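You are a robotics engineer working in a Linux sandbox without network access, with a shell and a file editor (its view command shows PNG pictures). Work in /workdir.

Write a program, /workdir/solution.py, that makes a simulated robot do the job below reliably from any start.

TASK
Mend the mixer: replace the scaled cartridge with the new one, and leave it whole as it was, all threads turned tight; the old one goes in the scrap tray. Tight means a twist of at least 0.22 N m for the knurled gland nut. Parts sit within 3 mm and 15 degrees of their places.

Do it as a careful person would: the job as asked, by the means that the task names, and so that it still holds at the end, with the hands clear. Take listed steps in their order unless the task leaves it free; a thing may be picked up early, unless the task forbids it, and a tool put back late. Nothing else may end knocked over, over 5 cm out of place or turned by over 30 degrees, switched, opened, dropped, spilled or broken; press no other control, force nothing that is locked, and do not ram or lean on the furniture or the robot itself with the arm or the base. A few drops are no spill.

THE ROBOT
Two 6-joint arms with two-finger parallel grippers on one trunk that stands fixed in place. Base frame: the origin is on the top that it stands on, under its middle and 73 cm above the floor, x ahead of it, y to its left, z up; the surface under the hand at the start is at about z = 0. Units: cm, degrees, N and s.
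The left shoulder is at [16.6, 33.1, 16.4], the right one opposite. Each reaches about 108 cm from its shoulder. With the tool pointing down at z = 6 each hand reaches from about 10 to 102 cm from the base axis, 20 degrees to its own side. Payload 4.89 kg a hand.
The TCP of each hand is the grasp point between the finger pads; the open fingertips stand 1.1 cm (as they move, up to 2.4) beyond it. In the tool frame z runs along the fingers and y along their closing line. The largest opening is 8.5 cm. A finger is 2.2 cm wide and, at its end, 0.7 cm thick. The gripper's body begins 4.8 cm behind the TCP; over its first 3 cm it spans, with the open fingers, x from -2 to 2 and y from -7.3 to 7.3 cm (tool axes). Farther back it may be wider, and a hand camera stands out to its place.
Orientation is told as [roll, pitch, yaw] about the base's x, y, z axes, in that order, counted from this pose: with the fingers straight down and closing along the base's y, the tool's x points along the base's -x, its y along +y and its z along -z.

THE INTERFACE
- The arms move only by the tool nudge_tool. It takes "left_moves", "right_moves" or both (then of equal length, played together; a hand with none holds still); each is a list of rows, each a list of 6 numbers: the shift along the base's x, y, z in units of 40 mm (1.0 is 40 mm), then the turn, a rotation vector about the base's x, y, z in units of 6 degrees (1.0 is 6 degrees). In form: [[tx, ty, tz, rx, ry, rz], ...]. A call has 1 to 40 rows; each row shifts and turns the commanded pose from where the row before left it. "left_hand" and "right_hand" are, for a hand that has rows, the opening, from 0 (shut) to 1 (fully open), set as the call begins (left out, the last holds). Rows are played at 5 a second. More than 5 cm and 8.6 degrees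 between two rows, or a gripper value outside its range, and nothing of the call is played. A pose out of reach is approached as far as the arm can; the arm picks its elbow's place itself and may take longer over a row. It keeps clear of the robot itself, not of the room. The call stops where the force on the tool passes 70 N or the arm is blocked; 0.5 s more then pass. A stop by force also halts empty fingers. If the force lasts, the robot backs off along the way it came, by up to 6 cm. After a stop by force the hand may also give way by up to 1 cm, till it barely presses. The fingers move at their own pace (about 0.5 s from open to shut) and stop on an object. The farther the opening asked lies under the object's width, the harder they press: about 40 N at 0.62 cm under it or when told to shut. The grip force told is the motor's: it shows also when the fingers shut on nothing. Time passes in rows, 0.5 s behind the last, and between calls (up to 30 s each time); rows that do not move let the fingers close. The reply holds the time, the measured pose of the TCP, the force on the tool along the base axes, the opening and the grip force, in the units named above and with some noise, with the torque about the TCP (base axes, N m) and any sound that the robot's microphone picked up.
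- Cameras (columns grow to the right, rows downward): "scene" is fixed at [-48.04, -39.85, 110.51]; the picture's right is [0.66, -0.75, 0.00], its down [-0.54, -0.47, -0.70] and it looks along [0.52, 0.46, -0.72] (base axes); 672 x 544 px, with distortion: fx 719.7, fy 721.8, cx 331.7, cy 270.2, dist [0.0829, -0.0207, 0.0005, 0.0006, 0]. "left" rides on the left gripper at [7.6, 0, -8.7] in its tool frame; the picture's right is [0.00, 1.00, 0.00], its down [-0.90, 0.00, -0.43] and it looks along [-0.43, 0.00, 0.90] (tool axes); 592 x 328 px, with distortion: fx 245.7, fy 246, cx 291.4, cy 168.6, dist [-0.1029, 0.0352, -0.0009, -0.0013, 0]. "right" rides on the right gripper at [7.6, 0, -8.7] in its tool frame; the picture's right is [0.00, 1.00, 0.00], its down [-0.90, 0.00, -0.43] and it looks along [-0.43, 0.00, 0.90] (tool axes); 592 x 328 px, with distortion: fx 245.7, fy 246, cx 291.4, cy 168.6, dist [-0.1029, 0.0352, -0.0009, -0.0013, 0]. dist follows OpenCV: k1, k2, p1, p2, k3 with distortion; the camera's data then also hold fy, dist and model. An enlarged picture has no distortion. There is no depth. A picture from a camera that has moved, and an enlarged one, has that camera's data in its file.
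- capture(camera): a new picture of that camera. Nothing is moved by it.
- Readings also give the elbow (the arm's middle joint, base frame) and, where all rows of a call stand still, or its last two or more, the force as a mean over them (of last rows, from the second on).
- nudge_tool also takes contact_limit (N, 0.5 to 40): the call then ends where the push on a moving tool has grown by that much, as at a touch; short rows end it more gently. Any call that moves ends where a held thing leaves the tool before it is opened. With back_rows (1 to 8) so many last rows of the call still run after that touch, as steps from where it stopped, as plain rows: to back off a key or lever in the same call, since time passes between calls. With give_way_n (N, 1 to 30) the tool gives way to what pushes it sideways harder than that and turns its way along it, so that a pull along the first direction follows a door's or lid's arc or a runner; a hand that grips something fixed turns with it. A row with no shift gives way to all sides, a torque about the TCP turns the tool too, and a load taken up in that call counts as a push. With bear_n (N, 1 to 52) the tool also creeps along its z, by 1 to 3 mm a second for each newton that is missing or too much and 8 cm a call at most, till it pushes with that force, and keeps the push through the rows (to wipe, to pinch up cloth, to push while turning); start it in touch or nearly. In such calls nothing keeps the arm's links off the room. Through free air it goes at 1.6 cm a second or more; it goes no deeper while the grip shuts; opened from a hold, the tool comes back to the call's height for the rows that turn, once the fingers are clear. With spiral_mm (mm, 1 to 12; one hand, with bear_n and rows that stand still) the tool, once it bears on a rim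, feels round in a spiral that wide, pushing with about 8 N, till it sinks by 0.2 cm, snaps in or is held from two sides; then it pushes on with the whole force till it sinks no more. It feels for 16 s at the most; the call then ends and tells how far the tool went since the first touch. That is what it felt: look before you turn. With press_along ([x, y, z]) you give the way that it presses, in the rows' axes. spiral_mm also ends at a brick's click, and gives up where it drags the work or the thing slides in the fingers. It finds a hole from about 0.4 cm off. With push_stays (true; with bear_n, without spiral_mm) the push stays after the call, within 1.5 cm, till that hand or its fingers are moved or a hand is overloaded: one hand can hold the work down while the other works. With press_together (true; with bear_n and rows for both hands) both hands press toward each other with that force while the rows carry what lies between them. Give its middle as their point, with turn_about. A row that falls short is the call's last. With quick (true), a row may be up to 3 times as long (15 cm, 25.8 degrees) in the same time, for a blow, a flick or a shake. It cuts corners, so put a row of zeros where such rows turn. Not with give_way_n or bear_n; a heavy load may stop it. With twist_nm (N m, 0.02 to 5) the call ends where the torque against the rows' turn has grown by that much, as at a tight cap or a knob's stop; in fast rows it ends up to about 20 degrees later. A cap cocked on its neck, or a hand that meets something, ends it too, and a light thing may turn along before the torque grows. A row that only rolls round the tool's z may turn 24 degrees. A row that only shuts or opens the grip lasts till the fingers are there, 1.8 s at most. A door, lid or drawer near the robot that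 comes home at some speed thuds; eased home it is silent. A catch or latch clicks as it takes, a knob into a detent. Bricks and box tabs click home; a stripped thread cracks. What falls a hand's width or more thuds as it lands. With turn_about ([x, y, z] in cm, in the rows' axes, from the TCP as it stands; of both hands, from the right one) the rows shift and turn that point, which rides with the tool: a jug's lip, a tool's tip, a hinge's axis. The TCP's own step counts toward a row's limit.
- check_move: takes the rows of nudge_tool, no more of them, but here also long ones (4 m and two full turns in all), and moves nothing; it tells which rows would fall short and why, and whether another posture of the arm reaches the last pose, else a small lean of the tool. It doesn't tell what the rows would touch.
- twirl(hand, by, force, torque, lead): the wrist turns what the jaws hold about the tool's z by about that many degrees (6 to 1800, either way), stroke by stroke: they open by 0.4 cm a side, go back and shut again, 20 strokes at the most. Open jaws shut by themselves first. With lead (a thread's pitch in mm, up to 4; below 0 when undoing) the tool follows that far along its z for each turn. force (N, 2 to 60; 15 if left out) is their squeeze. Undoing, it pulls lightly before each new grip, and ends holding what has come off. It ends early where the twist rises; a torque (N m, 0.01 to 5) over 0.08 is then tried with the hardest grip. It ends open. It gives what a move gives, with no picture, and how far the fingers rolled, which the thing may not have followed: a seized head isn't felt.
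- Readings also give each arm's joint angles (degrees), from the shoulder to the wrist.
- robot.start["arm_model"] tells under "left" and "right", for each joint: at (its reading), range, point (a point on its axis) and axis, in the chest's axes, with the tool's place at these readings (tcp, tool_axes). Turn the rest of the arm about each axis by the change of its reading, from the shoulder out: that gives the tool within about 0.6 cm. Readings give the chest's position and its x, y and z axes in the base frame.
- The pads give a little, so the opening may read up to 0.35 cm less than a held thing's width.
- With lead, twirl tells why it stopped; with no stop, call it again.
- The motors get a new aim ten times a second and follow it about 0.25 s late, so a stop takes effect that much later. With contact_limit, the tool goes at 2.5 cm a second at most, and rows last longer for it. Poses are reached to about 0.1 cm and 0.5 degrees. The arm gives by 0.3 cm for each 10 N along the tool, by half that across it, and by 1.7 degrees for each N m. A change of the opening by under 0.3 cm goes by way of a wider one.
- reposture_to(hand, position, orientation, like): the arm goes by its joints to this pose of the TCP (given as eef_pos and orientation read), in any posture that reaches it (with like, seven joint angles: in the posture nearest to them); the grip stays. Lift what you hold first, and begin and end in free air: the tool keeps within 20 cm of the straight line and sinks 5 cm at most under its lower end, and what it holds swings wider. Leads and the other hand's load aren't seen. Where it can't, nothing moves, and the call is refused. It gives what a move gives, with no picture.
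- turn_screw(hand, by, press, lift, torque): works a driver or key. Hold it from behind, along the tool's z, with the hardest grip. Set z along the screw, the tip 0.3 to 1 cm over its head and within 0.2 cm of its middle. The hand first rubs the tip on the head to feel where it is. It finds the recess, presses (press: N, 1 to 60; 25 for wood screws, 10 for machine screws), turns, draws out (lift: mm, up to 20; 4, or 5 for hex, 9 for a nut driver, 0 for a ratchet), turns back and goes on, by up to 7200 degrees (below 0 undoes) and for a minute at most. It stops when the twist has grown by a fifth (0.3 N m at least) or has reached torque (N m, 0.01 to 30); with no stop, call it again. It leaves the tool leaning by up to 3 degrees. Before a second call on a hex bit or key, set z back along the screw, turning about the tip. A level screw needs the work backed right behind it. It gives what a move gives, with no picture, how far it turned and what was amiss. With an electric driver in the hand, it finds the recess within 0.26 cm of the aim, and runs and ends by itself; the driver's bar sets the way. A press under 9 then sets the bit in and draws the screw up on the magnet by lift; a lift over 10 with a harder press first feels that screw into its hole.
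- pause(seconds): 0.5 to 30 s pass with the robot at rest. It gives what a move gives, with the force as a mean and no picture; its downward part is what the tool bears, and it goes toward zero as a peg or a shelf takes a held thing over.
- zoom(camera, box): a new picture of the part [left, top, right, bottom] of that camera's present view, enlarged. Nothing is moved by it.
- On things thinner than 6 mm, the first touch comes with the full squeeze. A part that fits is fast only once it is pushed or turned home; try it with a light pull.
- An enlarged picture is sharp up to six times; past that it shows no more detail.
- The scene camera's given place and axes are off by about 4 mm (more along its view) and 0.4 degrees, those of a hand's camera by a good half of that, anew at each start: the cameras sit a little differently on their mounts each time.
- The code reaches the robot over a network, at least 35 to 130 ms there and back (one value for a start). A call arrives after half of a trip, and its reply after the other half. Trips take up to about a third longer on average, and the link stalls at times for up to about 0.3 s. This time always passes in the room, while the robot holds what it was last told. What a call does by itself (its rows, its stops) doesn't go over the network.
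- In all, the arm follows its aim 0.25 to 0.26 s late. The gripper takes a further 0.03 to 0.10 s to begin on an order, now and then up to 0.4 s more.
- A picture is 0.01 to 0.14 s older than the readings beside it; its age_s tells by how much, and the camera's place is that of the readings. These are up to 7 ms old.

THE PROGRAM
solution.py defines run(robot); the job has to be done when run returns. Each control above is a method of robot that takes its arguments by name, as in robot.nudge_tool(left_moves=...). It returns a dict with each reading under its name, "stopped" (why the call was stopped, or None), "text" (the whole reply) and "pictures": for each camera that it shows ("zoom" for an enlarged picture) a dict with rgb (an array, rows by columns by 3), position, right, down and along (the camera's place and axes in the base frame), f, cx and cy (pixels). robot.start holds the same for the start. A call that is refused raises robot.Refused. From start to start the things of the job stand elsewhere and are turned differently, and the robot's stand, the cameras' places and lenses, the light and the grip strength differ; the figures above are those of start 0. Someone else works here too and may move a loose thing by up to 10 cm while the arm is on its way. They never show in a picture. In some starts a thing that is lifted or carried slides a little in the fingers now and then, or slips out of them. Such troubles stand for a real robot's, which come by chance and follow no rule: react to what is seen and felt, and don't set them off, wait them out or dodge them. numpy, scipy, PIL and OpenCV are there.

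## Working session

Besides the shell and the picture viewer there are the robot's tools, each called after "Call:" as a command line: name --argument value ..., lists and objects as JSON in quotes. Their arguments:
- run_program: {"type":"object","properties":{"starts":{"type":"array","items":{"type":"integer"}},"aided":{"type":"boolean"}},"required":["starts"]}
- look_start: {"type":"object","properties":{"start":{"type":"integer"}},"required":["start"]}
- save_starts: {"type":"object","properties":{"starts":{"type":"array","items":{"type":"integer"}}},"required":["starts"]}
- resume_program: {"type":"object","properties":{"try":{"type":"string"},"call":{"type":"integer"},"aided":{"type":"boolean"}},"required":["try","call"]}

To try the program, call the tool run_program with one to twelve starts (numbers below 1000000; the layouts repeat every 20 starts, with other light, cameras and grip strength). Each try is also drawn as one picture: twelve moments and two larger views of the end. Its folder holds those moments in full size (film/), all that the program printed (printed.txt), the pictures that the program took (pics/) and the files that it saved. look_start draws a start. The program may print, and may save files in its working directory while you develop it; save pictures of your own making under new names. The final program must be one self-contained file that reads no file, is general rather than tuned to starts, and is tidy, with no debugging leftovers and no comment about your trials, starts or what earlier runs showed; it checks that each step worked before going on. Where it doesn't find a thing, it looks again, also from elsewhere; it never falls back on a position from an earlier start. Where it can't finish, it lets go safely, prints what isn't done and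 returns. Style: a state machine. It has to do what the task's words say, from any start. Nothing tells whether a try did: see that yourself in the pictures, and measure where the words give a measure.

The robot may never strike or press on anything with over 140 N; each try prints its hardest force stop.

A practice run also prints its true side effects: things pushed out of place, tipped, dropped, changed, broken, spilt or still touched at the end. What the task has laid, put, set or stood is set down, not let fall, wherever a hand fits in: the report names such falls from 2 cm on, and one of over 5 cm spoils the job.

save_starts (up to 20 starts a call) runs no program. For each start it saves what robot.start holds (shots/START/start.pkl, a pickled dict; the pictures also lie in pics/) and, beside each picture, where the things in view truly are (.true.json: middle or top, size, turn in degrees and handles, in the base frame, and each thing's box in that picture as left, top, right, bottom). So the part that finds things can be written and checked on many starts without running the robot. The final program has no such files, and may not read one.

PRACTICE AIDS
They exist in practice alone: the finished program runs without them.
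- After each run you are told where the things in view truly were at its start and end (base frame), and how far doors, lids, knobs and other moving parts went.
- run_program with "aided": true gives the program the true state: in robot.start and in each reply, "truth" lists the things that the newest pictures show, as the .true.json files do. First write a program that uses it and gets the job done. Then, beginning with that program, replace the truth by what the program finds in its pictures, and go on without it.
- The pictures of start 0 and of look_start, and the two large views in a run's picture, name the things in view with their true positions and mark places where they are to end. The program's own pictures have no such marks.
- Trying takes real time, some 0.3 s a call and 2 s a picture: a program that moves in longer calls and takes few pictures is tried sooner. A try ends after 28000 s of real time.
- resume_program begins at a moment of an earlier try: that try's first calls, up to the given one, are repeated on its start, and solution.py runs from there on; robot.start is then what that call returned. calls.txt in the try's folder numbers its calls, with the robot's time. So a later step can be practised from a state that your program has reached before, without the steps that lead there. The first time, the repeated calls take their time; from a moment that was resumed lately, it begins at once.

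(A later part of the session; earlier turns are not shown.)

```bash
cd /workdir; cat src/50_job*
```

```text
# ---------------------------------------------------------------- the job

State = Enum('State', 'STOW SURVEY MEASURE SEARCH APPROACH MAKE_WAY GRIP UNSCREW LIFT SET_DOWN INSERT SCREW TIGHTEN '
                      'PRESS RELEASE CHECK RECOVER RETIRE DONE')
Goal = Enum('Goal', {'TABLE': 'standing on the table', 'TRAY': 'in the scrap tray', 'MIXER': 'fitted to the mixer'})

ERRANDS = [(NEW, Goal.TABLE), *((kind, Goal.TABLE) for kind in (LEVER, DOME, NUT, RING)), (OLD, Goal.TRAY),
           *((kind, Goal.MIXER) for kind in (NEW, RING, NUT, DOME, LEVER))]
TRIES = 14              # how often a state may be entered for one errand
TRAVEL_HEIGHTS = (16, 21, 26, 32, 40)
LOOKOUTS = [((34, -18, 38), 0), ((30, -18, 38), 180), ((30, 6, 38), 180), ((30, 28, 38), 180), ((30, 22, 38), 0)]
PLATE_LOOKOUTS = [((0, 0, 26), 0), ((0, 0, 17), -60), ((0, -3, 15.5), 60), ((0, 0, 17), 150), ((0, 0, 16), 0)]
THREAD = 7 * 360        # more than the gland nut ever needs to be turned
TIGHT = .22             # the twist at which it is tight (N m)


def lookouts(attempt):
    """Stances from which the whole table is seen; other ones at each attempt."""
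    shift = 0 if attempt == 1 else 6 * towards(100 * attempt) + 6 * UP
    return [Stance(np.add(position, shift), yaw + 20 * (attempt - 1)) for position, yaw in LOOKOUTS]


class Job:
    """The state machine. Each state is the method of that name, which gives the next state."""

    def __init__(self, robot):
        self.robot, self.arm = robot, Arm(robot, 'right')
        self.errands, self.visits = list(ERRANDS), Counter()
        self.views, self.room = [], None
        self.grasp, self.missed = None, []
        self.held = None        # the pose of the held part in the tool frame
        self.fast = False       # whether the part just fitted was felt to go home

    def run(self):
        state = State.STOW
        try:
            while state is not State.DONE:
                self.visits[state] += 1
                if self.visits[state] > TRIES:
                    raise Stuck(f'step {state.name} failed {TRIES} times')
                try:
                    state = getattr(self, state.name.lower())()
                except Slipped:
                    state = State.RECOVER
            print('Done: the mixer is whole with its new cartridge, and the scaled one is in the tray.')
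        except (Stuck, self.robot.Refused) as reason:
            self.give_up(reason)

    @property
    def kind(self):
        return self.errands[0][0]

    @property
    def goal(self):
        return self.errands[0][1]

    @property
    def pose(self):
        """Where the errand's part is."""
        return self.room.parts.get(self.kind) if self.held is None else self.arm.pose @ self.held

    @property
    def over_seat(self):
        return self.pose[2, 3] - self.kind.seat

    # ------------------------------------------------------------ states

    def stow(self):
        """The left arm is not needed: it swings up and aside, so that the right one reaches everything."""
        left = Arm(self.robot, 'left')
        for arm in (left, self.arm):
            arm.move(arm.stance.at(42), opening=WIDEST)
        for heading in np.linspace(left.heading(left.stance), 160, 5):
            left.move(Stance(left.base + 17 * towards(heading) + WRIST_OFFSET * towards(heading - 90) + 70 * UP, 90))
        return State.SURVEY

    def survey(self):
        self.arm.move(self.arm.stance.above(38))
        for stance in map(self.arm.unwound, lookouts(self.visits[State.SURVEY])):
            if self.arm.reaches(stance):
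                self.arm.move(stance)
                self.views.append(self.arm.look())
        if not self.views:
            return State.SURVEY
        self.arm.camera.table = table_tint(self.views)
        bare = find_bare(self.views)
        things = find_plate(self.views, bare), find_tray(self.views), find_leaflet(bare)
        if any(thing is None for thing in things):
            return State.SURVEY
        self.room = Room(bare, *things)
        return State.MEASURE

    def measure(self):
        """Looks at the mixer from several sides, which tells both its exact place and the camera's."""
        room, sightings, agreeing = self.room, [], 0
        room.parts = {kind: room.seat(kind) for kind in (DOME, LEVER)}
        for offset, yaw in PLATE_LOOKOUTS:
            if self.go(Stance(room.mixer[:3, 3] + offset, yaw)):
                view = self.arm.look_at(apply(room.mixer, 4 * UP), 8.5)
                if not sightings:
                    room.mixer = face_spout(room.mixer, view)
                sightings += sight_marks(view, room.mixer)
                self.arm.camera.mount, room.mixer, agreeing = calibrate(sightings, room.mixer)
                room.parts = {kind: room.seat(kind) for kind in (OLD, RING, NUT, DOME, LEVER)}
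        return State.SEARCH if agreeing >= 12 else State.SURVEY

    def search(self):
        """Looks for the part around where it last was, then everywhere, till it is sure of it."""
        attempt, fits = self.visits[State.SEARCH], []
        near = (self.room.mixer if self.pose is None else self.pose)[:3, 3]
        yaws = self.arm.stance.yaw + 40 * (attempt - 1) + np.array([0, 150])
        stances = [Stance(at_height(near, 24), yaw) for yaw in yaws] + lookouts(attempt)
        for fit in itertools.chain(self.scan_perches(near, 6, yaws[0]), self.scan_table(near, stances),
                                   self.scan_perches(near, math.inf, yaws[1])):
            fits.append(fit)
            if fit[1] >= SURE:
                break
        pose, score = best(fits)
        if score < SEEN:
            return State.SEARCH
        self.room.parts[self.kind] = pose
        return self.judge()

    def approach(self):
        """Brings the open hand just over the part, and makes sure on the way that it is still there."""
        for self.grasp in self.grasps():
            if self.go(self.grasp.stance.raised(7), WIDEST, then=self.grasp.stance):
                break
        else:
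            return State.MAKE_WAY
        hover = apply(self.pose, self.kind.shape.points)[:, 2].max() + 3.4
        for height in (self.arm.stance.height, hover):
            if height < self.arm.stance.height:
                self.arm.move(self.grasp.stance.at(height), .8, opening=self.grasp.opening)
            if not self.see():
                print(f'The {self.kind.name} is not seen where it was.')
                return State.SEARCH
            grasps = [grasp for grasp in self.all_grasps(self.pose) if grasp.distance(self.grasp) < 1]
            if not grasps:
                return State.APPROACH
            self.grasp = min(grasps, key=self.grasp.distance)
        return State.GRIP

    def make_way(self):
        """The part can't be taken as it lies: puts in an errand that moves a neighbour of it away."""
        errands = self.errands
        for other in self.room.neighbours(self.kind):
            put_back = [(OLD, Goal.TRAY)] if other is OLD else []
            self.errands = [(other, Goal.TABLE), errands[0], *put_back, *errands[1:]]
            if self.grasps():
                return State.APPROACH
        self.errands = errands
        return State.SEARCH

    def grip(self):
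        arm, grasp = self.arm, self.grasp
        arm.move(grasp.stance.at(arm.stance.height), .3, opening=grasp.opening)
        arm.move(grasp.stance, .3, contact_limit=6)
        low = grasp.stance.height - arm.position[2]
        if low > .05:       # the fingertips reach further as they shut, and must not meet the table
            arm.move(arm.stance.raised(low), .3)
        if low > -.4:
            if arm.shut() and self.gripping():
                self.held = inverse(arm.pose) @ self.pose
                threaded = self.kind is NUT and grasp.direct and self.room.on_mixer(self.pose) and self.over_seat < 1.2
                return State.UNSCREW if threaded else State.LIFT
            arm.set_opening(grasp.opening)
        self.missed.append(grasp)
        arm.move(arm.stance.raised(6), 1.)
        return State.SEARCH

    def unscrew(self):
        """Turns the nut back in long strokes till it follows a light pull."""
        arm = self.arm
        least, most = self.stroke()
        for _ in range(math.ceil(THREAD / (most - least))):
            self.regrip(least)
            arm.roll(most - least, twist_nm=1.2)
            if not arm.move(arm.stance.raised(.7), .1, contact_limit=6):
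                return State.LIFT
        raise Stuck("the gland nut doesn't come off")

    def lift(self):
        arm = self.arm
        arm.move(arm.stance.raised(1.5), .3)
        arm.move(arm.stance.at(TRAVEL_HEIGHTS[0]), 1.5)
        ready = self.see_held() and self.grasp.direct and angle_between(self.pose[:3, 2], UP) < 6
        return State.INSERT if ready and self.goal is Goal.MIXER else State.SET_DOWN

    def set_down(self):
        arm, room = self.arm, self.room
        scrapping = self.goal is Goal.TRAY and self.grasp.direct
        place = self.go_to_tray() if scrapping else self.go_to_bare_place()
        if place is None:
            return State.SET_DOWN
        self.see_held()
        stance = self.stance_for(place, self.held)
        arm.move(stance.raised(2), 1.5)
        if scrapping and not self.tray_below():
            return State.SET_DOWN
        if not arm.move(stance.raised(.6), .3, contact_limit=5):
            arm.move(stance.raised(-1.5), .12, contact_limit=4)
        self.check_grip()
        if arm.position[2] > stance.height + 1:
            room.rule_out(place[:3, 3])
            return State.SET_DOWN
        self.held = inverse(arm.pose) @ place
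        return State.RELEASE

    def insert(self):
        arm, kind, seat = self.arm, self.kind, self.room.seat(self.kind)
        entry = (6.9 if kind is NEW else 11.) - kind.seat
        rest = .5 if kind is NUT else 0.
        for yaw in YAWS if not kind.period else range(0, 360, kind.period):
            place = seat @ frame(rotation=turn('z', yaw))
            stance = self.stance_for(place, self.held)
            fit = self.has_room(stance, [self.room.leaflet_solid()])
            if fit and self.go(stance.at(TRAVEL_HEIGHTS[0]), then=stance):
                break
        else:
            return State.SET_DOWN
        for height in (entry + 1, entry):
            if not self.see_held():
                return State.SET_DOWN
            arm.move(self.stance_for(place, self.held).raised(height), .3)
        arm.move(self.stance_for(place, self.held).raised(-.3), .15, contact_limit=5)
        self.see_held()
        if self.over_seat > rest + 1:
            arm.bear(10, spiral_mm=3)
        if kind.period and self.over_seat > .3:
            arm.bear(8, [[0, 0, 0, 0, 0, angle / 6] for angle in [2] * 5 + [-2] * 10 + [2] * 5])
        if self.over_seat > rest + .3:
            arm.bear(10, spiral_mm=3)
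        self.check_grip()
        if self.over_seat > rest + 1:
            self.grasp = replace(self.grasp, direct=False)
            return State.LIFT
        return State.SCREW if kind is NUT else State.PRESS

    def screw(self):
        """Runs the nut down in long strokes till it resists."""
        arm = self.arm
        least, most = self.stroke()
        for _ in range(math.ceil(THREAD / (most - least)) + 1):
            if arm.roll(least - arm.stance.yaw, twist_nm=TIGHT / 2):
                self.regrip((least + most) / 2)
                return State.TIGHTEN
            self.regrip(most)
        return State.RELEASE

    def tighten(self):
        """Turns on in small steps till the twist is well over what is asked, or the fingers slip at more than that."""
        twists = []
        for _ in range(16):
            self.arm.roll(-2.5)
            twists.append(self.arm.mean_twist())
            self.fast = max(twists) > 1.2 * TIGHT
            if twists[-1] > 1.6 * TIGHT or self.fast and twists[-1] < max(twists) / 2:
                break
        print(f'The gland nut took a twist of {max(twists):.2f} N m.')
        return State.RELEASE if self.fast else State.SCREW

    def press(self):
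        self.arm.bear(18 if self.kind in (DOME, LEVER) else 8, [Arm.STILL] * 8)
        self.fast = self.over_seat < .3
        return State.RELEASE

    def release(self):
        self.room.parts[self.kind], self.held, self.missed = self.pose, None, []
        self.arm.set_opening(self.grasp.opening)
        self.arm.move(self.arm.stance.raised(6), 1.5)
        return State.CHECK

    def check(self):
        return self.judge() if upright(self.pose) and self.see() else State.SEARCH

    def recover(self):
        """The part has fallen: lets it come to rest before looking for it."""
        print(f'The {self.kind.name} slipped from the fingers.')
        self.room.parts[self.kind], self.held, self.fast = self.pose, None, False
        self.arm.set_opening(self.grasp.opening)
        self.arm.move(self.arm.stance.above(TRAVEL_HEIGHTS[0]).eased(), 1.5)
        self.arm.wait(2)
        return State.SEARCH

    def retire(self):
        self.arm.move(self.arm.stance.above(30).eased(), opening=WIDEST)
        return State.DONE

    def give_up(self, reason):
        """Sets down what is held, takes the hand away, and tells what is left to do."""
        arm, steps = self.arm, []
        if self.held is not None:
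            if self.over_seat > 1 or not self.room.on_mixer(self.pose):
                steps += [self.go_to_bare_place, lambda: arm.move(arm.stance.at(1), .3, contact_limit=5)]
            steps.append(lambda: arm.set_opening(self.grasp.opening))
        print(f'Gave up: {reason}.')
        for step in steps + [self.retire]:
            try:
                step()
            except (Slipped, Stuck, self.robot.Refused) as trouble:
                print(f'While letting go: {trouble}.')
        undone = '; '.join(f'{kind.name} {goal.value}' for kind, goal in self.errands)
        print(f'Not done: {undone or "hands clear"}.')

    # ------------------------------------------------------------ looking and judging

    def scan_table(self, near, stances):
        """The best fit of the part on table, plate or tray from each stance."""
        kind, room = self.kind, self.room
        for stance in stances:
            if self.go(stance, WIDEST):
                points = sorted(patches(kind, self.arm.look(), room), key=lambda point: apart(point, near))[:5]
                yield best([find_resting(kind, point, self.arm.look_at(point, 5), room) for point in points])

    def scan_perches(self, near, reach, yaw):
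        """The fits of the part on the mixer and on the loose parts within some reach, each from close by."""
        kind, room = self.kind, self.room
        perches = [(apply(room.mixer, 8 * UP), None)] if self.pose is not None else []
        perches += [(middle(other, room.parts[other]), other) for other in room.loose(but=kind)]
        for point, other in sorted(perches, key=lambda perch: apart(perch[0], near)):
            if apart(point, near) < reach and self.go(Stance(at_height(point, 18), yaw), WIDEST):
                view = self.arm.look_at(point, 5)
                yield find_on_part(kind, other, view, room) if other else find_on_mixer(kind, view, room)

    def judge(self):
        """Goes on to the next errand if the part is where this one wants it."""
        kind, room, pose = self.kind, self.room, self.pose
        if self.goal is Goal.TABLE:
            done = upright(pose) and not (room.on_mixer(pose) or room.in_tray(pose[:3, 3]) or room.neighbours(kind))
        elif self.goal is Goal.TRAY:
            done = room.in_tray(middle(kind, pose))
        else:
            snapped = kind is not DOME or self.arm.sounds[-1:] == ['snap']
            askew = kind.period and abs(wrap(bearing(pose[:3, 0]) - bearing(room.mixer[:3, 0]), kind.period)) > 10
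            done = self.fast and snapped and room.on_mixer(pose) and abs(self.over_seat) < .5 and not askew
        self.fast = False
        if done:
            self.errands.pop(0)
            self.visits.clear()
            self.missed.clear()
        return State.APPROACH if self.errands else State.RETIRE

    def see(self):
        """Looks whether the part is still about where it was, and notes exactly where."""
        kind, room, point = self.kind, self.room, middle(self.kind, self.pose)
        view = self.arm.look_at(point, 4.5)
        if room.on_mixer(self.pose):
            pose, score = find_on_mixer(kind, view, room)
            if abs(pose[2, 3] - kind.seat) < .35 and pose[2, 2] > .99:
                pose = frame(room.seat(kind)[:3, 3], turn('z', bearing((pose if kind.period else self.pose)[:3, 0])))
        else:
            pose, score = refit(kind, self.pose, view, 1.5)
            if score < SURE or pose[2, 2] < .999:
                other = find_resting(kind, point, view, room)
                if other[1] > score + DOUBT * (score > SEEN):
                    pose, score = other
        if score > SEEN - .05:
            room.parts[kind] = pose
        return score > SEEN - .05

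    def gripping(self):
        return abs(self.arm.opening - self.grasp.width) < .5 and self.arm.squeeze > 8

    def check_grip(self):
        if self.arm.opening < self.grasp.width / 2 or self.arm.squeeze < 8:
            raise Slipped

    def see_held(self):
        """Looks how the part sits in the fingers now."""
        self.check_grip()
        pose, score = find_in_hand(self.kind, self.pose, self.arm.look_at(apply(self.arm.pose, UP), 3.6))
        if score > .3:
            self.held = inverse(self.arm.pose) @ pose
        return score > .3

    def tray_below(self):
        view = self.arm.look()
        floor = apply(self.room.tray, grid(np.arange(-4, 4.1, .5), np.arange(-3, 3.1, .5)) + TRAY_FLOOR * UP)
        return self.all_coloured(view, 'red', floor.reshape(-1, 3))

    def all_coloured(self, view, colour, points):
        """Whether the points that the hand and the held part don't hide have a colour, all but a few."""
        hidden = Solid(self.pose, self.kind.shape.points).shadow(view, 8)
        points = points[view.shows(points) & (sample(hidden, view.project(points)) == 0)]
        return len(points) < 20 or share([view], colour, points).mean() > .96

    # ------------------------------------------------------------ planning

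    def stance_for(self, pose, held):
        """The stance in which a part that is held so has that pose, as nearly as the fingers' level line allows."""
        tool = pose @ inverse(held)
        stance = Stance(np.zeros(3), bearing(tool[:3, 1]) - 90, math.degrees(math.asin(tool[2, 0])))
        return self.arm.unwound(Stance(pose[:3, 3] - apply(stance.pose, held[:3, 3]), stance.yaw, stance.pitch))

    def clearance(self, stances, solids, opening):
        balls = [self.arm.balls(stance, opening) for stance in stances]
        if self.held is not None:
            points = apply(self.held, self.kind.shape.points[::40])
            balls += [(apply(stance.pose, points), np.zeros(len(points))) for stance in stances]
        middles, radii = (np.concatenate(column) for column in zip(*balls))
        return min((solid.distance(middles) - radii).min() for solid in solids)

    def has_room(self, stance, solids, margin=1.):
        return self.arm.allows(stance) and self.clearance([stance], solids, self.grasp.opening) > margin

    def go(self, goal, opening=None, then=None):
        """Goes up, across and down to a stance, if that is free and in reach, and so is a further one."""
        arm, goal = self.arm, self.arm.unwound(goal)
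        solids, width = self.room.things(but=self.kind if self.held is not None else None), opening or arm.opening
        if self.clearance([goal], solids, width) < 0:
            return False
        for height in TRAVEL_HEIGHTS:
            up, over = arm.stance.above(height).eased(), goal.above(height)
            gap = self.clearance(up.way_through([over.eased(), over], 2, 12), solids, width)
            if gap > 1.5 and arm.reaches(up, over.eased(), over, goal, then or goal):
                if up.height > arm.stance.height + .3 or up.pitch < arm.stance.pitch:
                    arm.move(up, 2.5)
                arm.move(over, via=[over.eased()], opening=opening)
                if over.height > goal.height:
                    arm.move(goal, 2.5)
                return True
        return False

    def all_grasps(self, pose):
        grasps = list(direct_grasps(self.kind, pose)) if upright(pose) else []
        if not grasps or not self.room.on_mixer(pose):
            grasps += other_grasps(self.kind, pose)
        return [replace(grasp, stance=self.arm.unwound(grasp.stance)) for grasp in grasps]

    def grasps(self):
        """The ways to take the part that leave the hand room, the best first; last those that brush the leaflet."""
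        leaflet, *others = self.room.things(but=self.kind)
        if self.room.on_mixer(self.pose):
            others = [self.room.wall]
        costs = {}
        for grasp in self.all_grasps(self.pose):
            soft, hard = (self.clearance([grasp.stance], solids, grasp.opening) for solids in ([leaflet], others))
            if soft > -1.2 and hard > -.2 and self.arm.allows(grasp.stance):
                misses = sum(grasp.distance(other) < 1.5 for other in self.missed)
                costs[grasp] = grasp.cost - min(soft, hard, 1.5) + misses + 3 * (soft < -.2)
        return sorted(costs, key=costs.get)

    def handy(self, place, solids):
        """Whether the part could well be taken from a place again."""
        stances = (grasp.stance for grasp in self.all_grasps(place) if grasp.cost < DETOUR)
        stances = (stance for stance in stances if self.has_room(stance, solids, 2) and self.arm.allows(stance.at(24)))
        return any(self.arm.reaches(stance.at(24), stance) for stance in itertools.islice(stances, 2))

    def bare_places(self, solids):
        """Free points of the table; first those near the mixer and well within the arm's reach."""
        room, base, mixer = self.room, self.arm.base, self.room.mixer[:3, 3]
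        points = MAP[::4, ::4][cv2.distanceTransform(np.uint8(room.bare), cv2.DIST_L2, 5)[::4, ::4] * CELL > 5]
        points = points[np.min([solid.distance(points) for solid in solids], 0) > 6.5]
        points = [point for point in points if min(apart(point, base * (abs(k), k, 0)) for k in (-1, 0, 1)) > 22]
        return sorted(points, key=lambda point: apart(point, mixer) + 2 * max(abs(apart(point, base) - 52), 16))

    def go_to_bare_place(self):
        """Takes the held part over a free place, and gives its pose there; None if the place turns out to be taken."""
        solids = self.room.things(but=self.kind)
        for point, yaw in itertools.product(self.bare_places(solids), sorted(range(-150, 181, 30), key=abs)):
            place = put_down(self.kind, turn('z', yaw) @ self.grasp.resting, point, 0)
            stance = self.stance_for(place, self.held)
            fit = self.has_room(stance, solids, 3) and self.handy(place, solids)
            if fit and self.go(stance.at(TRAVEL_HEIGHTS[0]), then=stance):
                around = point + grid(*[np.arange(-3.5, 3.6, .5)] * 2).reshape(-1, 3)
                if self.all_coloured(self.arm.look(), 'table', around):
                    return place
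                self.room.rule_out(point)
                return None
        raise Stuck('there is no free place on the table')

    def go_to_tray(self):
        """Takes the held part over the tray, and gives its pose in it; None if the tray is not where it was."""
        room, kind = self.room, self.kind
        for yaw in YAWS:
            place = put_down(kind, turn('z', yaw) @ self.grasp.resting, room.tray[:3, 3], TRAY_FLOOR)
            stance = self.stance_for(place, self.held)
            if self.has_room(stance, room.things(but=kind), .3) and self.go(stance.at(22), then=stance):
                break
        tray = find_tray([self.arm.look()])
        for stance in lookouts(self.visits[State.SET_DOWN]):
            if tray is None and self.go(stance):
                tray = find_tray([self.arm.look()])
        if tray is not None:
            moved, room.tray = apart(tray[:3, 3], room.tray[:3, 3]), tray
            if moved < 1.5 and apart(self.pose[:3, 3], place[:3, 3]) < 1.5:
                return place

    def stroke(self):
        """The least and the greatest yaw between which the hand can turn freely on the mixer."""
        arm, room = self.arm, self.room
        low = Stance(at_height(room.mixer[:3, 3], NUT.seat + NUT.hold))
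        solids = [room.leaflet_solid(), *map(room.solid, room.loose())]
        yaws = arm.heading(low) + np.arange(-160, 161, 20)
        runs = itertools.groupby(yaws, lambda yaw: self.has_room(low.turned_to(yaw), solids, 0))
        longest = max((list(run) for free, run in runs if free), key=len, default=[])
        if len(longest) < 5:
            raise Stuck('there is no room to turn the gland nut')
        return longest[0], longest[-1]

    def regrip(self, yaw):
        """Takes the nut anew, at another yaw."""
        arm = self.arm
        foot = self.room.seat(NUT)[:3, 3] + .2 * UP
        arm.set_opening(self.grasp.opening)
        arm.roll(yaw - arm.stance.yaw)
        arm.move(Stance(foot + NUT.hold * UP, yaw), .3)
        arm.set_opening(0)
        self.check_grip()
        self.held = inverse(arm.pose) @ frame(foot, turn('z', yaw) @ self.grasp.resting)


def run(robot):
    Job(robot).run()
```

```bash
cd /workdir; cat src/33_room* src/40_arm*
```

```text
# ---------------------------------------------------------------- the room

PLATE, TRAY, LEAFLET = (10., 14., .8), (12., 10., 2.5), (19.3, 42., 26.5)
TRAY_FLOOR = .4
CELL = .5
MAP = grid(np.arange(-5, 72, CELL), np.arange(-55, 58, CELL))


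class Solid:
    """The convex hull of something that stands on the table."""
    WAYS = np.array([turn('ZY', around, -up)[:, 0] for around in range(0, 360, 15) for up in (0, 20, 45, 70, 90)])

    def __init__(self, pose, points):
        self.points = apply(pose, points)
        self.ways = self.WAYS @ turn('z', bearing(pose[:3, 0])).T
        self.extent = (self.points @ self.ways.T).max(0)

    def distance(self, points):
        return (points @ self.ways.T - self.extent).max(-1)

    def shadow(self, view, border=0):
        """A mask of what it hides in a picture."""
        mask = np.zeros(view.size[::-1], np.uint8)
        pixels = view.project(self.points[(self.points - view.eye) @ view.axes[:, 2] > 1])
        if len(pixels):
            cv2.fillConvexPoly(mask, cv2.convexHull(np.int32(pixels)), 1)
        return cv2.dilate(mask, np.ones((2 * border + 1,) * 2))


def block(size):
    return corners((-size[0] / 2, -size[1] / 2, 0), (size[0] / 2, size[1] / 2, size[2]))


def beyond(pose, size, points):
    """How far points lie outside a rectangle on the table; below 0 inside it."""
    return (np.abs(apply(inverse(pose), points)) - np.divide(size, 2))[..., :2].max(-1)


class Room:
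    """Where things were last seen, and where the table is bare."""

    def __init__(self, bare, mixer, tray, leaflet):
        self.bare, self.mixer, self.tray, self.leaflet = bare, mixer, tray, leaflet
        self.parts = {}
        far_edge = MAP[bare.sum(1) > 20, 0, 0].max()
        self.wall = Solid(frame((far_edge + 50, 0, 0)), block((100, 300, 200)))

    def seat(self, kind):
        return self.mixer @ frame(kind.seat * UP)

    def on_mixer(self, pose):
        return apart(pose[:3, 3], self.mixer[:3, 3]) < 2.5 and pose[2, 3] > 3.4

    def in_tray(self, point):
        return beyond(self.tray, TRAY, point) < -.3

    def loose(self, but=None):
        """The parts that are off the mixer."""
        return [kind for kind, pose in self.parts.items() if kind is not but and not self.on_mixer(pose)]

    def neighbours(self, kind):
        """The loose parts that leave a finger little room beside a part, the nearest first."""
        points = apply(self.parts[kind], kind.shape.points[::10])
        gaps = {other: self.solid(other).distance(points).min() for other in self.loose(but=kind)}
        return sorted((other for other in gaps if gaps[other] < 2.5), key=gaps.get)

    def level(self, point):
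        """The height at which something rests there."""
        return PLATE[2] if beyond(self.mixer, PLATE, point) < 0 else TRAY_FLOOR if self.in_tray(point) else 0.

    def rule_out(self, point):
        """Notes that the table is not bare round a point."""
        self.bare[np.linalg.norm(MAP - at_height(point, 0), axis=-1) < 3] = 0

    def solid(self, kind):
        return Solid(self.parts[kind], kind.shape.points)

    def leaflet_solid(self):
        tent = block(LEAFLET)
        tent[tent[:, 2] > 0, 0] = 0
        return Solid(self.leaflet, tent)

    def tall_things(self, but=None):
        fixed = [self.leaflet_solid(), Solid(self.mixer, np.r_[prism(2.5, 5), prism(1.7, 6.4)]),
                 Solid(self.mixer, corners((-9.6, -.9, 2.5), (0, .9, 4.5))), Solid(frame(), prism(4.5, 12))]
        return fixed + [self.solid(kind) for kind in self.parts if kind is not but]

    def things(self, but=None):
        rim = [Solid(self.tray, corners(low, (6, 5, TRAY[2])) * flip)
               for low in ((5.6, -5, 0), (-6, 4.6, 0)) for flip in ((1, 1, 1), (-1, -1, 1))]
        return [*self.tall_things(but), *rim, Solid(self.mixer, block(PLATE)), self.wall]


# ---------------------------------------------------------------- the arms

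WIDEST = 8.5
FINGERS_DOWN = np.diag([-1., 1., -1.])
ARM_LENGTH, WRIST_LENGTH, WRIST_OFFSET = 81.7, 24.2, 13.3
LEAN = 30               # how far the hand may lean any way; further only along the arm, and away from its camera
GIVE = .04              # how far the arm gives along the tool for each N


class Slipped(Exception):
    """The part has left the fingers."""


class Stuck(Exception):
    """The job can't go on."""


@dataclass(frozen=True, eq=False)
class Stance:
    """A pose of the tool. The yaw is not wrapped, as the wrist's turn has ends; the pitch lifts the camera's side."""
    position: np.ndarray
    yaw: float = 0.
    pitch: float = 0.

    @cached_property
    def pose(self):
        return frame(self.position, turn('ZY', self.yaw, self.pitch) @ FINGERS_DOWN)

    @property
    def height(self):
        return self.position[2]

    def at(self, height):
        return Stance(at_height(self.position, height), self.yaw, self.pitch)

    def raised(self, by):
        return self.at(self.height + by)

    def above(self, height):
        return self.at(max(self.height, height))

    def turned_to(self, yaw):
        return Stance(self.position, yaw, self.pitch)

    def eased(self):
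        return Stance(self.position, self.yaw, min(self.pitch, LEAN))

    def way_through(self, goals, step, angle):
        """The stances on the straight lines from goal to goal, at most a step and an angle apart."""
        marks = [np.r_[stance.position, stance.yaw, stance.pitch] for stance in (self, *goals)]
        way = []
        for start, end in zip(marks, marks[1:]):
            count = math.ceil(max(np.linalg.norm((end - start)[:3]) / step, np.linalg.norm((end - start)[3:]) / angle))
            way += [Stance(values[:3], *values[3:]) for values in np.linspace(start, end, count + 1)[1:]]
        return way or [self]


def row_between(start, end):
    """The row that leads from one pose to another."""
    spin = Rotation.from_matrix((end @ inverse(start))[:3, :3]).as_rotvec(degrees=True)
    return np.r_[(end - start)[:3, 3] / 4, spin / 6].tolist()


class Arm:
    """One arm: its last readings, and the pose that it was last told to take."""
    STILL = [0.] * 6

    def __init__(self, robot, side):
        self.robot, self.side, self.sign = robot, side, 1 if side == 'right' else -1
        self.shoulder = np.add(robot.start['chest position'], robot.start['arm_model'][side]['point'][0])
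        self.base = at_height(self.shoulder, 0)
        self.camera = Camera(HAND_CAMERA)
        self.sounds = []
        self._read(robot.start)
        self._aim_here()

    def _read(self, reply):
        self.position = np.array(reply[f'{self.side}_eef_pos'], float)
        self.pose = frame(self.position, turn('xyz', *reply[f'{self.side}_orientation']) @ FINGERS_DOWN)
        self.opening, self.squeeze = reply[f'{self.side}_width'], reply[f'{self.side}_gripper_force']
        self.force, self.torque = np.array(reply[f'{self.side}_contact_force']), reply[f'{self.side}_ft_torque']
        self.joints = reply[f'{self.side}_joint angles']
        self.sounds += re.findall(r'\b(?:snap|pop|crack)\b', ' '.join(re.findall(r'heard:.*', reply['text'])))

    def _aim_here(self):
        about = self.sign * (self.joints[0] - self.joints[6])
        yaw = about + wrap(bearing(self.pose[:3, 1]) - 90 - about)
        self.aim = self.pose @ frame(-GIVE * (self.force @ self.pose[:3, 2]) * UP)
        self.stance = Stance(self.aim[:3, 3], yaw, math.degrees(math.asin(self.pose[2, 0])))

    def _call(self, control, may_stop=False, **arguments):
        """Runs a control of the robot, and tells why it stopped early, if it did."""
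        reply = control(**arguments)
        self._read(reply)
        stop = reply['stopped']
        if stop:
            self._aim_here()
            if 'left the tool' in stop:
                raise Slipped
            if not may_stop and not {'contact_limit', 'twist_nm', 'bear_n'} & set(arguments):
                raise Stuck(f'the arm was stopped: {stop}')
        return stop

    def _nudge(self, rows, opening=None, **options):
        if opening is not None:
            options[f'{self.side}_hand'] = min(opening / WIDEST, 1.)
        return self._call(self.robot.nudge_tool, **{f'{self.side}_moves': rows}, **options)

    def heading(self, stance):
        """The way that the arm points; it is also the yaw at which the wrist's turn is in the middle of its range."""
        span = apply(stance.pose, -WRIST_LENGTH * UP) - self.base
        return bearing(span) - self.sign * math.degrees(math.asin(min(1, WRIST_OFFSET / math.hypot(*span[:2]))))

    def unwound(self, stance):
        heading = self.heading(stance)
        return stance.turned_to(heading + wrap(stance.yaw - heading))

    def balls(self, stance, opening):
        """The fingers, gripper, camera and wrist as balls: their middles and radii. The last is the forearm's end."""
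        tip, half = fingertip(opening), opening / 2
        fingers = [(x, half + .35, tip - .4, .4) for x in (-.7, 0, .7)]
        fingers += [(x, half + .4, tip - 1.3, .6) for x in (-.5, .5)]
        fingers += [(0, half + .8, tip - 3, 1.2), (0, half + 1.4, -3, 1.6), (0, max(half + 1, 3), -6.3, 2.2)]
        body = [(0, 0, -7, 2.5), (0, 0, -12, 4.3), (0, 0, -18, 4.5), (0, 0, -WRIST_LENGTH, 5.5), (7.5, 0, -10, 3)]
        local = np.r_[fingers, np.multiply(fingers, (1, -1, 1, 1)), body]
        aside = self.sign * towards(self.heading(stance) - 90)
        bend = apply(stance.pose, -WRIST_LENGTH * UP) + 10 * self.sign * unit(np.cross(stance.pose[:3, 2], aside))
        wrist = bend + np.outer((0, 6, 16, WRIST_OFFSET), aside)
        return np.r_[apply(stance.pose, local[:, :3]), wrist], np.r_[local[:, 3], [5.5] * len(wrist)]

    def allows(self, stance):
        """Whether arm and wrist reach so far, with the bulk of the hand above the table and clear of the forearm."""
        middles, radii = self.balls(stance, WIDEST)
        heading = self.heading(stance)
        return (np.linalg.norm(middles[-1] - self.shoulder) < ARM_LENGTH - 1
                and abs(stance.yaw - heading) < 166
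                and abs(stance.pose[:3, 2] @ towards(heading + 90)) < .55
                and (middles[:, 2] - radii)[radii > 2].min() > 1)

    def _rows(self, goals, step, angle):
        poses = [self.aim] + [stance.pose for stance in self.stance.way_through(goals, step, angle)]
        return list(map(row_between, poses, poses[1:]))

    def reaches(self, *goals):
        reply = self.robot.check_move(**{f'{self.side}_moves': self._rows(goals, 15, 30)})
        return 'every row is in reach' in reply['text']

    def move(self, goal, step=4., via=(), **options):
        """Moves straight to a stance, by at most a step in each row. Tells why it stopped early, if it did."""
        rows = self._rows([*via, goal], step, 7)
        for first in range(0, len(rows), 40):
            if stop := self._nudge(rows[first:first + 40], **options):
                return stop
        miss = self.position - goal.position
        if np.linalg.norm(miss) > 3:
            self._aim_here()
            raise Stuck('a place is out of reach')
        # The next move makes up for a clear miss in free air, and for part of a small one after a fine move.
        trust = 1 if np.linalg.norm(miss) > .3 + .2 * step else .4 if step < 1 else 0
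        free = np.linalg.norm(self.force) <= 4
        self.stance = Stance(goal.position + free * trust * miss, goal.yaw, goal.pitch)
        self.aim = self.stance.pose

    def roll(self, by, **options):
        """Turns the upright tool about its axis, anticlockwise from above."""
        count = math.ceil(abs(by) / 20 + 1e-6)
        stop = self._nudge([[0, 0, 0, 0, 0, by / count / 6]] * count, **options)
        if not stop:
            self.stance = self.stance.turned_to(self.stance.yaw + by)
            self.aim = frame(self.aim[:3, 3], turn('z', by) @ self.aim[:3, :3])
        return stop

    def set_opening(self, opening):
        self._nudge([self.STILL], opening)

    def shut(self):
        """Shuts the fingers, and tells whether that went without a stop."""
        return not self._nudge([self.STILL], 0, may_stop=True)

    def bear(self, force, rows=(STILL,) * 3, **options):
        """Pushes along the tool with a force."""
        self._nudge(list(rows), bear_n=force, **options)
        self._aim_here()

    def wait(self, seconds):
        self._call(self.robot.pause, seconds=seconds)

    def mean_twist(self):
        """The torque that resists a clockwise turn; single readings shake too much."""
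        torques = [self.torque[2]]
        for _ in range(5):
            self.wait(.5)
            torques.append(self.torque[2])
        return np.mean(torques)

    def look(self):
        return View(self.robot.capture(camera=self.side)['pictures'][self.side], self.camera, self.pose, self.opening)

    def look_at(self, point, reach):
        """An enlarged picture of all within some reach of a point."""
        lens = self.robot.start['pictures'][self.side]
        size = np.array(lens['rgb'].shape[1::-1])
        x, y, depth = apply(inverse(self.pose @ self.camera.mount), point)
        slope = np.clip(np.array([x, y]) / max(depth, 1), -1.5, 1.5)
        square = slope @ slope
        bulge = 1 + lens['dist'][0] * square + lens['dist'][1] * square ** 2
        pixel = (lens['cx'], lens['cy']) + lens['f'] * slope * bulge
        half = size * np.clip(reach * lens['f'] / max(depth, 1) / size[1], .08, .5)
        pixel = np.clip(pixel, half, size - half)
        reply = self.robot.zoom(camera=self.side, box=[int(v) for v in (*(pixel - half), *(pixel + half))])
        return View(reply['pictures']['zoom'], self.camera, self.pose, self.opening)
```

```bash
cd /workdir; ls runs/046_start446 | head -80; cat dev/lib.py dev/harness.py dev/mkresume.py; cat dev/hem.py dev/drop.py
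```

```text
011_survey_new-tab.pkl
014_survey_new-tab.pkl
017_survey_new-tab.pkl
020_survey_new-tab.pkl
023_survey_new-tab.pkl
026_measure_new-tab.pkl
029_measure_new-tab.pkl
033_measure_new-tab.pkl
037_measure_new-tab.pkl
040_measure_new-tab.pkl
043_search_new-tab.pkl
044_search_new-tab.pkl
047_approach_lever-tab.pkl
049_approach_lever-tab.pkl
056_lift_lever-tab.pkl
060_set_down_lever-tab.pkl
061_set_down_lever-tab.pkl
067_check_lever-tab.pkl
072_approach_dome-tab.pkl
074_approach_dome-tab.pkl
080_lift_dome-tab.pkl
084_set_down_dome-tab.pkl
085_set_down_dome-tab.pkl
091_check_dome-tab.pkl
096_approach_nut-tab.pkl
098_approach_nut-tab.pkl
128_lift_nut-tab.pkl
139_search_nut-tab.pkl
144_search_nut-tab.pkl
148_search_nut-tab.pkl
151_search_nut-tab.pkl
154_search_nut-tab.pkl
157_search_nut-tab.pkl
160_search_nut-tab.pkl
164_search_nut-tab.pkl
167_search_nut-tab.pkl
170_search_nut-tab.pkl
175_search_nut-tab.pkl
180_search_nut-tab.pkl
184_search_nut-tab.pkl
187_search_nut-tab.pkl
190_search_nut-tab.pkl
193_search_nut-tab.pkl
196_search_nut-tab.pkl
199_search_nut-tab.pkl
202_search_nut-tab.pkl
205_search_nut-tab.pkl
210_search_nut-tab.pkl
215_search_nut-tab.pkl
219_search_nut-tab.pkl
222_search_nut-tab.pkl
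226_search_nut-tab.pkl
229_search_nut-tab.pkl
230_search_nut-tab.pkl
233_search_nut-tab.pkl
236_search_nut-tab.pkl
239_search_nut-tab.pkl
242_search_nut-tab.pkl
247_search_nut-tab.pkl
252_search_nut-tab.pkl
256_search_nut-tab.pkl
257_search_nut-tab.pkl
260_search_nut-tab.pkl
263_search_nut-tab.pkl
264_search_nut-tab.pkl
272_search_nut-tab.pkl
273_search_nut-tab.pkl
277_search_nut-tab.pkl
280_search_nut-tab.pkl
283_search_nut-tab.pkl
288_search_nut-tab.pkl
293_search_nut-tab.pkl
297_search_nut-tab.pkl
300_search_nut-tab.pkl
303_search_nut-tab.pkl
304_search_nut-tab.pkl
312_search_nut-tab.pkl
315_search_nut-tab.pkl
318_search_nut-tab.pkl
321_search_nut-tab.pkl
import sys,glob; sys.path.insert(0,'/workdir/dev')
from data import *
for _f in sorted(glob.glob('/workdir/src/[1-5]*.py')): exec(compile(open(_f).read(),_f,'exec'))
np.set_printoptions(precision=2,suppress=True,linewidth=200)
K=dict(new=NEW,scaled=OLD,ring=RING,nut=NUT,dome=DOME,lever=LEVER)
def toolof(p):
    st=p['state']; return frame(st['right_eef_pos'],turn('xyz',*st['right_orientation'])@np.diag([-1.,1,-1]))
def view(f):
    p=load(f); v=View(p,Camera(p['mount'],p['table']),toolof(p),p['state']['right_width']); v.p=p
    v.key=p['tag'].split('_')[-1].split('-')[0]; v.kind=K.get(v.key)
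    if 'room' in p:
        r=p['room']; v.room=Room(np.float32(r['bare']),r['mixer'],r['tray'],r['leaflet']); v.room.parts={k:r['parts'][k.name] for k in K.values() if k.name in r['parts']}
    return v
def draw(v,shape,pose,im=None,col=(255,0,255),k=2):
    if im is None: im=cv2.resize(v.rgb,None,fx=k,fy=k,interpolation=cv2.INTER_CUBIC)
    k=im.shape[1]/v.rgb.shape[1]
    for u in v.outline(shape,pose)[1]: cv2.circle(im,tuple(np.int32(((u+.5)*k-.5)*16)),14,col,-1,cv2.LINE_AA,4)
    return im
def crop(v,im,pose,half=3.5,z=1.5):
    k=im.shape[1]/v.rgb.shape[1]; c=apply(pose,(0,0,z)); u=v.project(c)*k; r=int(half*v.scale(c)*k)
    return cv2.getRectSubPix(im,(2*r,2*r),tuple(map(float,u)))


# ---- development harness (not part of the final program) ----
import pickle as _pk, time as _tm, builtins as _bi, traceback as _tb
_DROP = globals().get('_DROP'); _RESUME = globals().get('_RESUME')
class _Spy:
    def __init__(s, robot):
        s._r = robot; s.start = robot.start; s.Refused = robot.Refused; s.n = 0; s.cost = {}; s.tag = ''; s.log = open('log.txt', 'w'); s.last = robot.start; s.truth = {}; s.hook = None
    def say(s, *a, loud=False):
        s.log.write('## ' + ' '.join(map(str, a)) + '\n'); s.log.flush()
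        if loud: _bi.print('[%d]' % s.n, *a)
    def __getattr__(s, name):
        f = getattr(s._r, name)
        def g(**k):
            if s.hook: k = s.hook(name, k) or k
            t0 = _tm.time(); r = f(**k); s.n += 1; dt = _tm.time() - t0
            key = name + ('' if name != 'check_move' or 'every row' in r['text'] else '_no'); s.cost[key] = s.cost.get(key, 0) + 1
            if 'right_eef_pos' in r: s.last = r
            kk = {a.replace('right_', ''): (len(b) if 'moves' in a else (round(float(b), 2) if isinstance(b, float) else b)) for a, b in k.items()}
            h = 'left' if 'left_moves' in k and 'right_moves' not in k else 'right'
            if r.get('pictures'):
                s.truth = {t['name']: t for t in r.get('truth') or [] if 'centre' in t}
                for key, p in r['pictures'].items():
                    q = dict(p); q['rgb'] = cv2.imencode('.png', p['rgb'])[1]
                    q['state'] = {a: b for a, b in s.last.items() if a not in ('pictures', 'text', 'arm_model', 'truth')}
                    q['truth'] = r.get('truth'); q['camera'] = k.get('camera'); q['tag'] = s.tag
                    j = s.job; q['mount'] = j.arm.camera.mount; q['table'] = j.arm.camera.table; q['held'] = j.held
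                    if j.room: q['room'] = dict(mixer=j.room.mixer, tray=j.room.tray, leaflet=j.room.leaflet, bare=np.uint8(j.room.bare), parts={a.name: b for a, b in j.room.parts.items()})
                    _pk.dump(q, open('%03d_%s.pkl' % (s.n, s.tag), 'wb'))
                s.log.write('%d %s %s\n' % (s.n, name, s.tag))
            elif name == 'check_move':
                if 'every row' not in r['text']: s.log.write('   check %s\n' % r['text'][:160].replace('\n', ' '))
            else:
                extra = [l for l in r['text'].split('\n') if not l.startswith(('t:', 'left_', 'right_', 'chest', 'right joints', 'left joints'))]
                s.log.write('%d %s %s t=%s p=%s o=%s F=%s T=%s w=%s gf=%s %s\n' % (s.n, name[:5], str(kk).replace("'", ''), r['t'], r[h+'_eef_pos'], r[h+'_orientation'], r[h+'_contact_force'], r[h+'_ft_torque'][2], r[h+'_width'], r[h+'_gripper_force'],
                    ' | '.join(extra).replace("the force on the tool changed by as much as was asked; the commanded pose now lies on the row's line, as far along as the tool got", 'CONTACT')))
            s.log.flush()
            return r
        return g
def run(robot):
    spy = _Spy(robot); G = globals(); np.set_printoptions(precision=2, suppress=True, linewidth=200)
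    G['print'] = lambda *a: spy.say(*a, loud=True)
    if _RESUME:
        import base64, zlib
        R = _pk.loads(zlib.decompress(base64.b64decode(_RESUME))); R['lens']['rgb'] = np.zeros((328, 592, 3), np.uint8)
        spy.start = {**R['start'], **robot.start, 'pictures': {'right': R['lens']}}; spy.last = spy.start
    job = spy.job = Job(spy); trail = []
    if _RESUME:
        r = R['room']; job.room = Room(np.float32(r['bare']), r['mixer'], r['tray'], r['leaflet'])
        job.room.parts = {k: r['parts'][k.name] for k in (OLD, NEW, RING, NUT, DOME, LEVER) if k.name in r['parts']}
        job.arm.camera.mount, job.arm.camera.table = R['mount'], R['table']
        job.errands = job.errands[R['first']:R['last']]; job.stow = lambda: State[R['state']]
    def short(kind): return kind.name.split()[0 if 'cartridge' in kind.name else -1]
    def state_hook(name):
        f = getattr(job, name)
        def g():
            k = short(job.kind) + '-' + job.goal.name[:3].lower() if job.errands else ''
            spy.tag = name + '_' + k; n = job.visits[State[name.upper()]]
            spy.say(name.upper(), k, n, 't', spy.last['t'])
            if n > 1 or name in ('recover',) or (name == 'search' and k != 'new-tab'): trail.append('%s:%s#%d' % (name[:4], k, spy.n) if name in ('recover', 'search') or n > 3 else name[:2])
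            return f()
        setattr(job, name, g)
    for st in State:
        if st.name != 'DONE': state_hook(st.name.lower())
    def describe(kind, pose):
        if pose is None: return 'None'
        text = 'foot %s tilt %.0f yaw %.0f' % (pose[:3, 3], angle_between(pose[:3, 2], UP), bearing(pose[:3, 0]))
        for name, t in spy.truth.items():
            if short(kind) in name:
                c = apply(pose, (kind.shape.low + kind.shape.high) / 2)
                text += ' | err %s tilt %s dyaw %.0f' % (c - t['centre'], t['tilt'], wrap(bearing(pose[:3, 0]) - t['yaw'] - 90, kind.period or 1))
        return text
    def fit_hook(name):
        f = G[name]
        def g(kind, *a, **k):
            G['_depth'] += 1; t0 = _tm.process_time()
            try: r = f(kind, *a, **k)
            finally: G['_depth'] -= 1
            if not G['_depth']: spy.say('  ', name, short(kind), '%.2f' % r[1], describe(kind, r[0]), '(%.1fs)' % (_tm.process_time() - t0))
            return r
        G[name] = g
    G['_depth'] = 0
    for name in ('refit', 'find_resting', 'find_on_mixer', 'find_in_hand', 'find_on_part'): fit_hook(name)
    cal = G['calibrate']
    def _cal(s, m):
        r = cal(s, m); spy.say('   calibrate', len(s), r[2], r[1][:3, 3], '%.1f' % bearing(r[1][:3, 0])); return r
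    G['calibrate'] = _cal
    mt = job.arm.mean_twist
    def _mt():
        r = mt(); spy.say('   twist %.2f' % r); return r
    job.arm.mean_twist = _mt
    if _DROP: _DROP(spy, job, short)
    t0 = _tm.time()
    try: job.run()
    except Exception: spy.say(_tb.format_exc()[-900:], loud=True)
    finally: spy.say('t', spy.last['t'], 'real', round(_tm.time() - t0), 'extra:', ' '.join(trail), loud=True); spy.say(spy.cost)
# mkresume.py RUN CALL FIRST LAST STATE  -> dev/res.py
import sys,glob,pickle,base64,zlib,os
run,call,first,last,state=sys.argv[1:6]
fs=[f for f in glob.glob('/workdir/runs/%s/*.pkl'%run) if int(os.path.basename(f).split('_')[0])<=int(call)]
p=pickle.load(open(max(fs,key=lambda f:int(os.path.basename(f).split('_')[0])),'rb'))
st=pickle.load(open('/workdir/shots/%s/start.pkl'%run.split('start')[1],'rb'))
lens={k:v for k,v in st['pictures']['right'].items() if k!='rgb'}
R=dict(start={k:v for k,v in st.items() if k not in('pictures','truth')},lens=lens,room=p['room'],mount=p['mount'],table=p['table'],first=int(first),last=int(last),state=state)
open('/workdir/dev/res.py','w').write('\n_RESUME = %r\n'%base64.b64encode(zlib.compress(pickle.dumps(R))))


def _DROP1(spy, job, short):
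    import random
    arm = job.arm; nudge = arm._nudge; done = set(); rnd = random.SystemRandom(); left = [None]
    def dropping(rows, opening=None, **k):
        key = (job.kind.name, job.goal) if job.errands else None
        if job.held is None: left[0] = None
        elif spy.tag.startswith('lift') and key not in done:
            done.add(key); left[0] = rnd.randrange(5, 36) if rnd.random() < _P else None
        if left[0] is not None and opening is None and 'bear_n' not in k and 'twist_nm' not in k:
            if left[0] < len(rows):
                i, left[0] = left[0], None
                if i and (stop := nudge(rows[:i], **k)): return stop
                nudge(rows[i:i + 2], arm.opening + 1); arm._aim_here()
                spy.say('FORCED DROP', short(job.kind), arm.position, spy.tag); raise Slipped
            left[0] -= len(rows)
        return nudge(rows, opening, **k)
    arm._nudge = dropping
_P = .3


def _DROP(spy, job, short):
    import random
    _DROP1(spy, job, short)
    rnd = random.SystemRandom(); done = set(); arm = job.arm; hemmed = [None]; grasps = job.grasps
    def few():
        if job.kind is hemmed[0] and job.room.neighbours(job.kind): return []
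        return grasps()
    job.grasps = few
    def hook(name):
        f = getattr(job, name)
        def g():
            key = (short(job.kind), job.goal.name); room = job.room
            if job.grasp.direct and key not in done and key in (('scaled', 'TRAY'), ('ring', 'MIXER')):
                done.add(key)
                other = OLD if job.kind is RING and rnd.random() < .6 else rnd.choice([k for k in room.loose(but=job.kind) if k not in (NEW, OLD)])
                pose = room.parts[other]; solids = room.things(but=job.kind)
                for _ in range(300):
                    point = pose[:3, 3] + rnd.uniform(3, 4.6) * towards(rnd.uniform(0, 360))
                    place = put_down(job.kind, turn('z', rnd.uniform(0, 360)) @ job.grasp.resting, point, room.level(point) + .3)
                    stance = job.stance_for(place, job.held)
                    gap = room.solid(other).distance(apply(place, job.kind.shape.points)).min()
                    if .4 < gap < 1.8 and job.has_room(stance, solids, .25) and job.go(stance.at(16), then=stance):
                        arm.move(stance, 1., contact_limit=5); arm.set_opening(job.grasp.opening); hemmed[0] = job.kind
                        spy.say('HEM', short(job.kind), 'by', short(other), loud=True); raise Slipped
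            return f()
        setattr(job, name, g)
    hook('set_down'); hook('insert')
    mw = job.make_way
    def loud():
        r = mw(); spy.say('MAKE WAY ->', short(job.kind), r.name, loud=True); return r
    job.make_way = loud


def _DROP(spy, job, short):
    import random
    arm = job.arm; nudge = arm._nudge; done = set(); rnd = random.SystemRandom(); left = [None]
    def dropping(rows, opening=None, **k):
        key = (job.kind.name, job.goal) if job.errands else None
        if job.held is None: left[0] = None
        elif spy.tag.startswith('lift') and key not in done:
            done.add(key); left[0] = rnd.randrange(5, 36) if rnd.random() < _P else None
        if left[0] is not None and opening is None and 'bear_n' not in k and 'twist_nm' not in k:
            if left[0] < len(rows):
                i, left[0] = left[0], None
                if i and (stop := nudge(rows[:i], **k)): return stop
                nudge(rows[i:i + 2], arm.opening + 1); arm._aim_here()
                spy.say('FORCED DROP', short(job.kind), arm.position, spy.tag); raise Slipped
            left[0] -= len(rows)
        return nudge(rows, opening, **k)
    arm._nudge = dropping
_P = .45
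```

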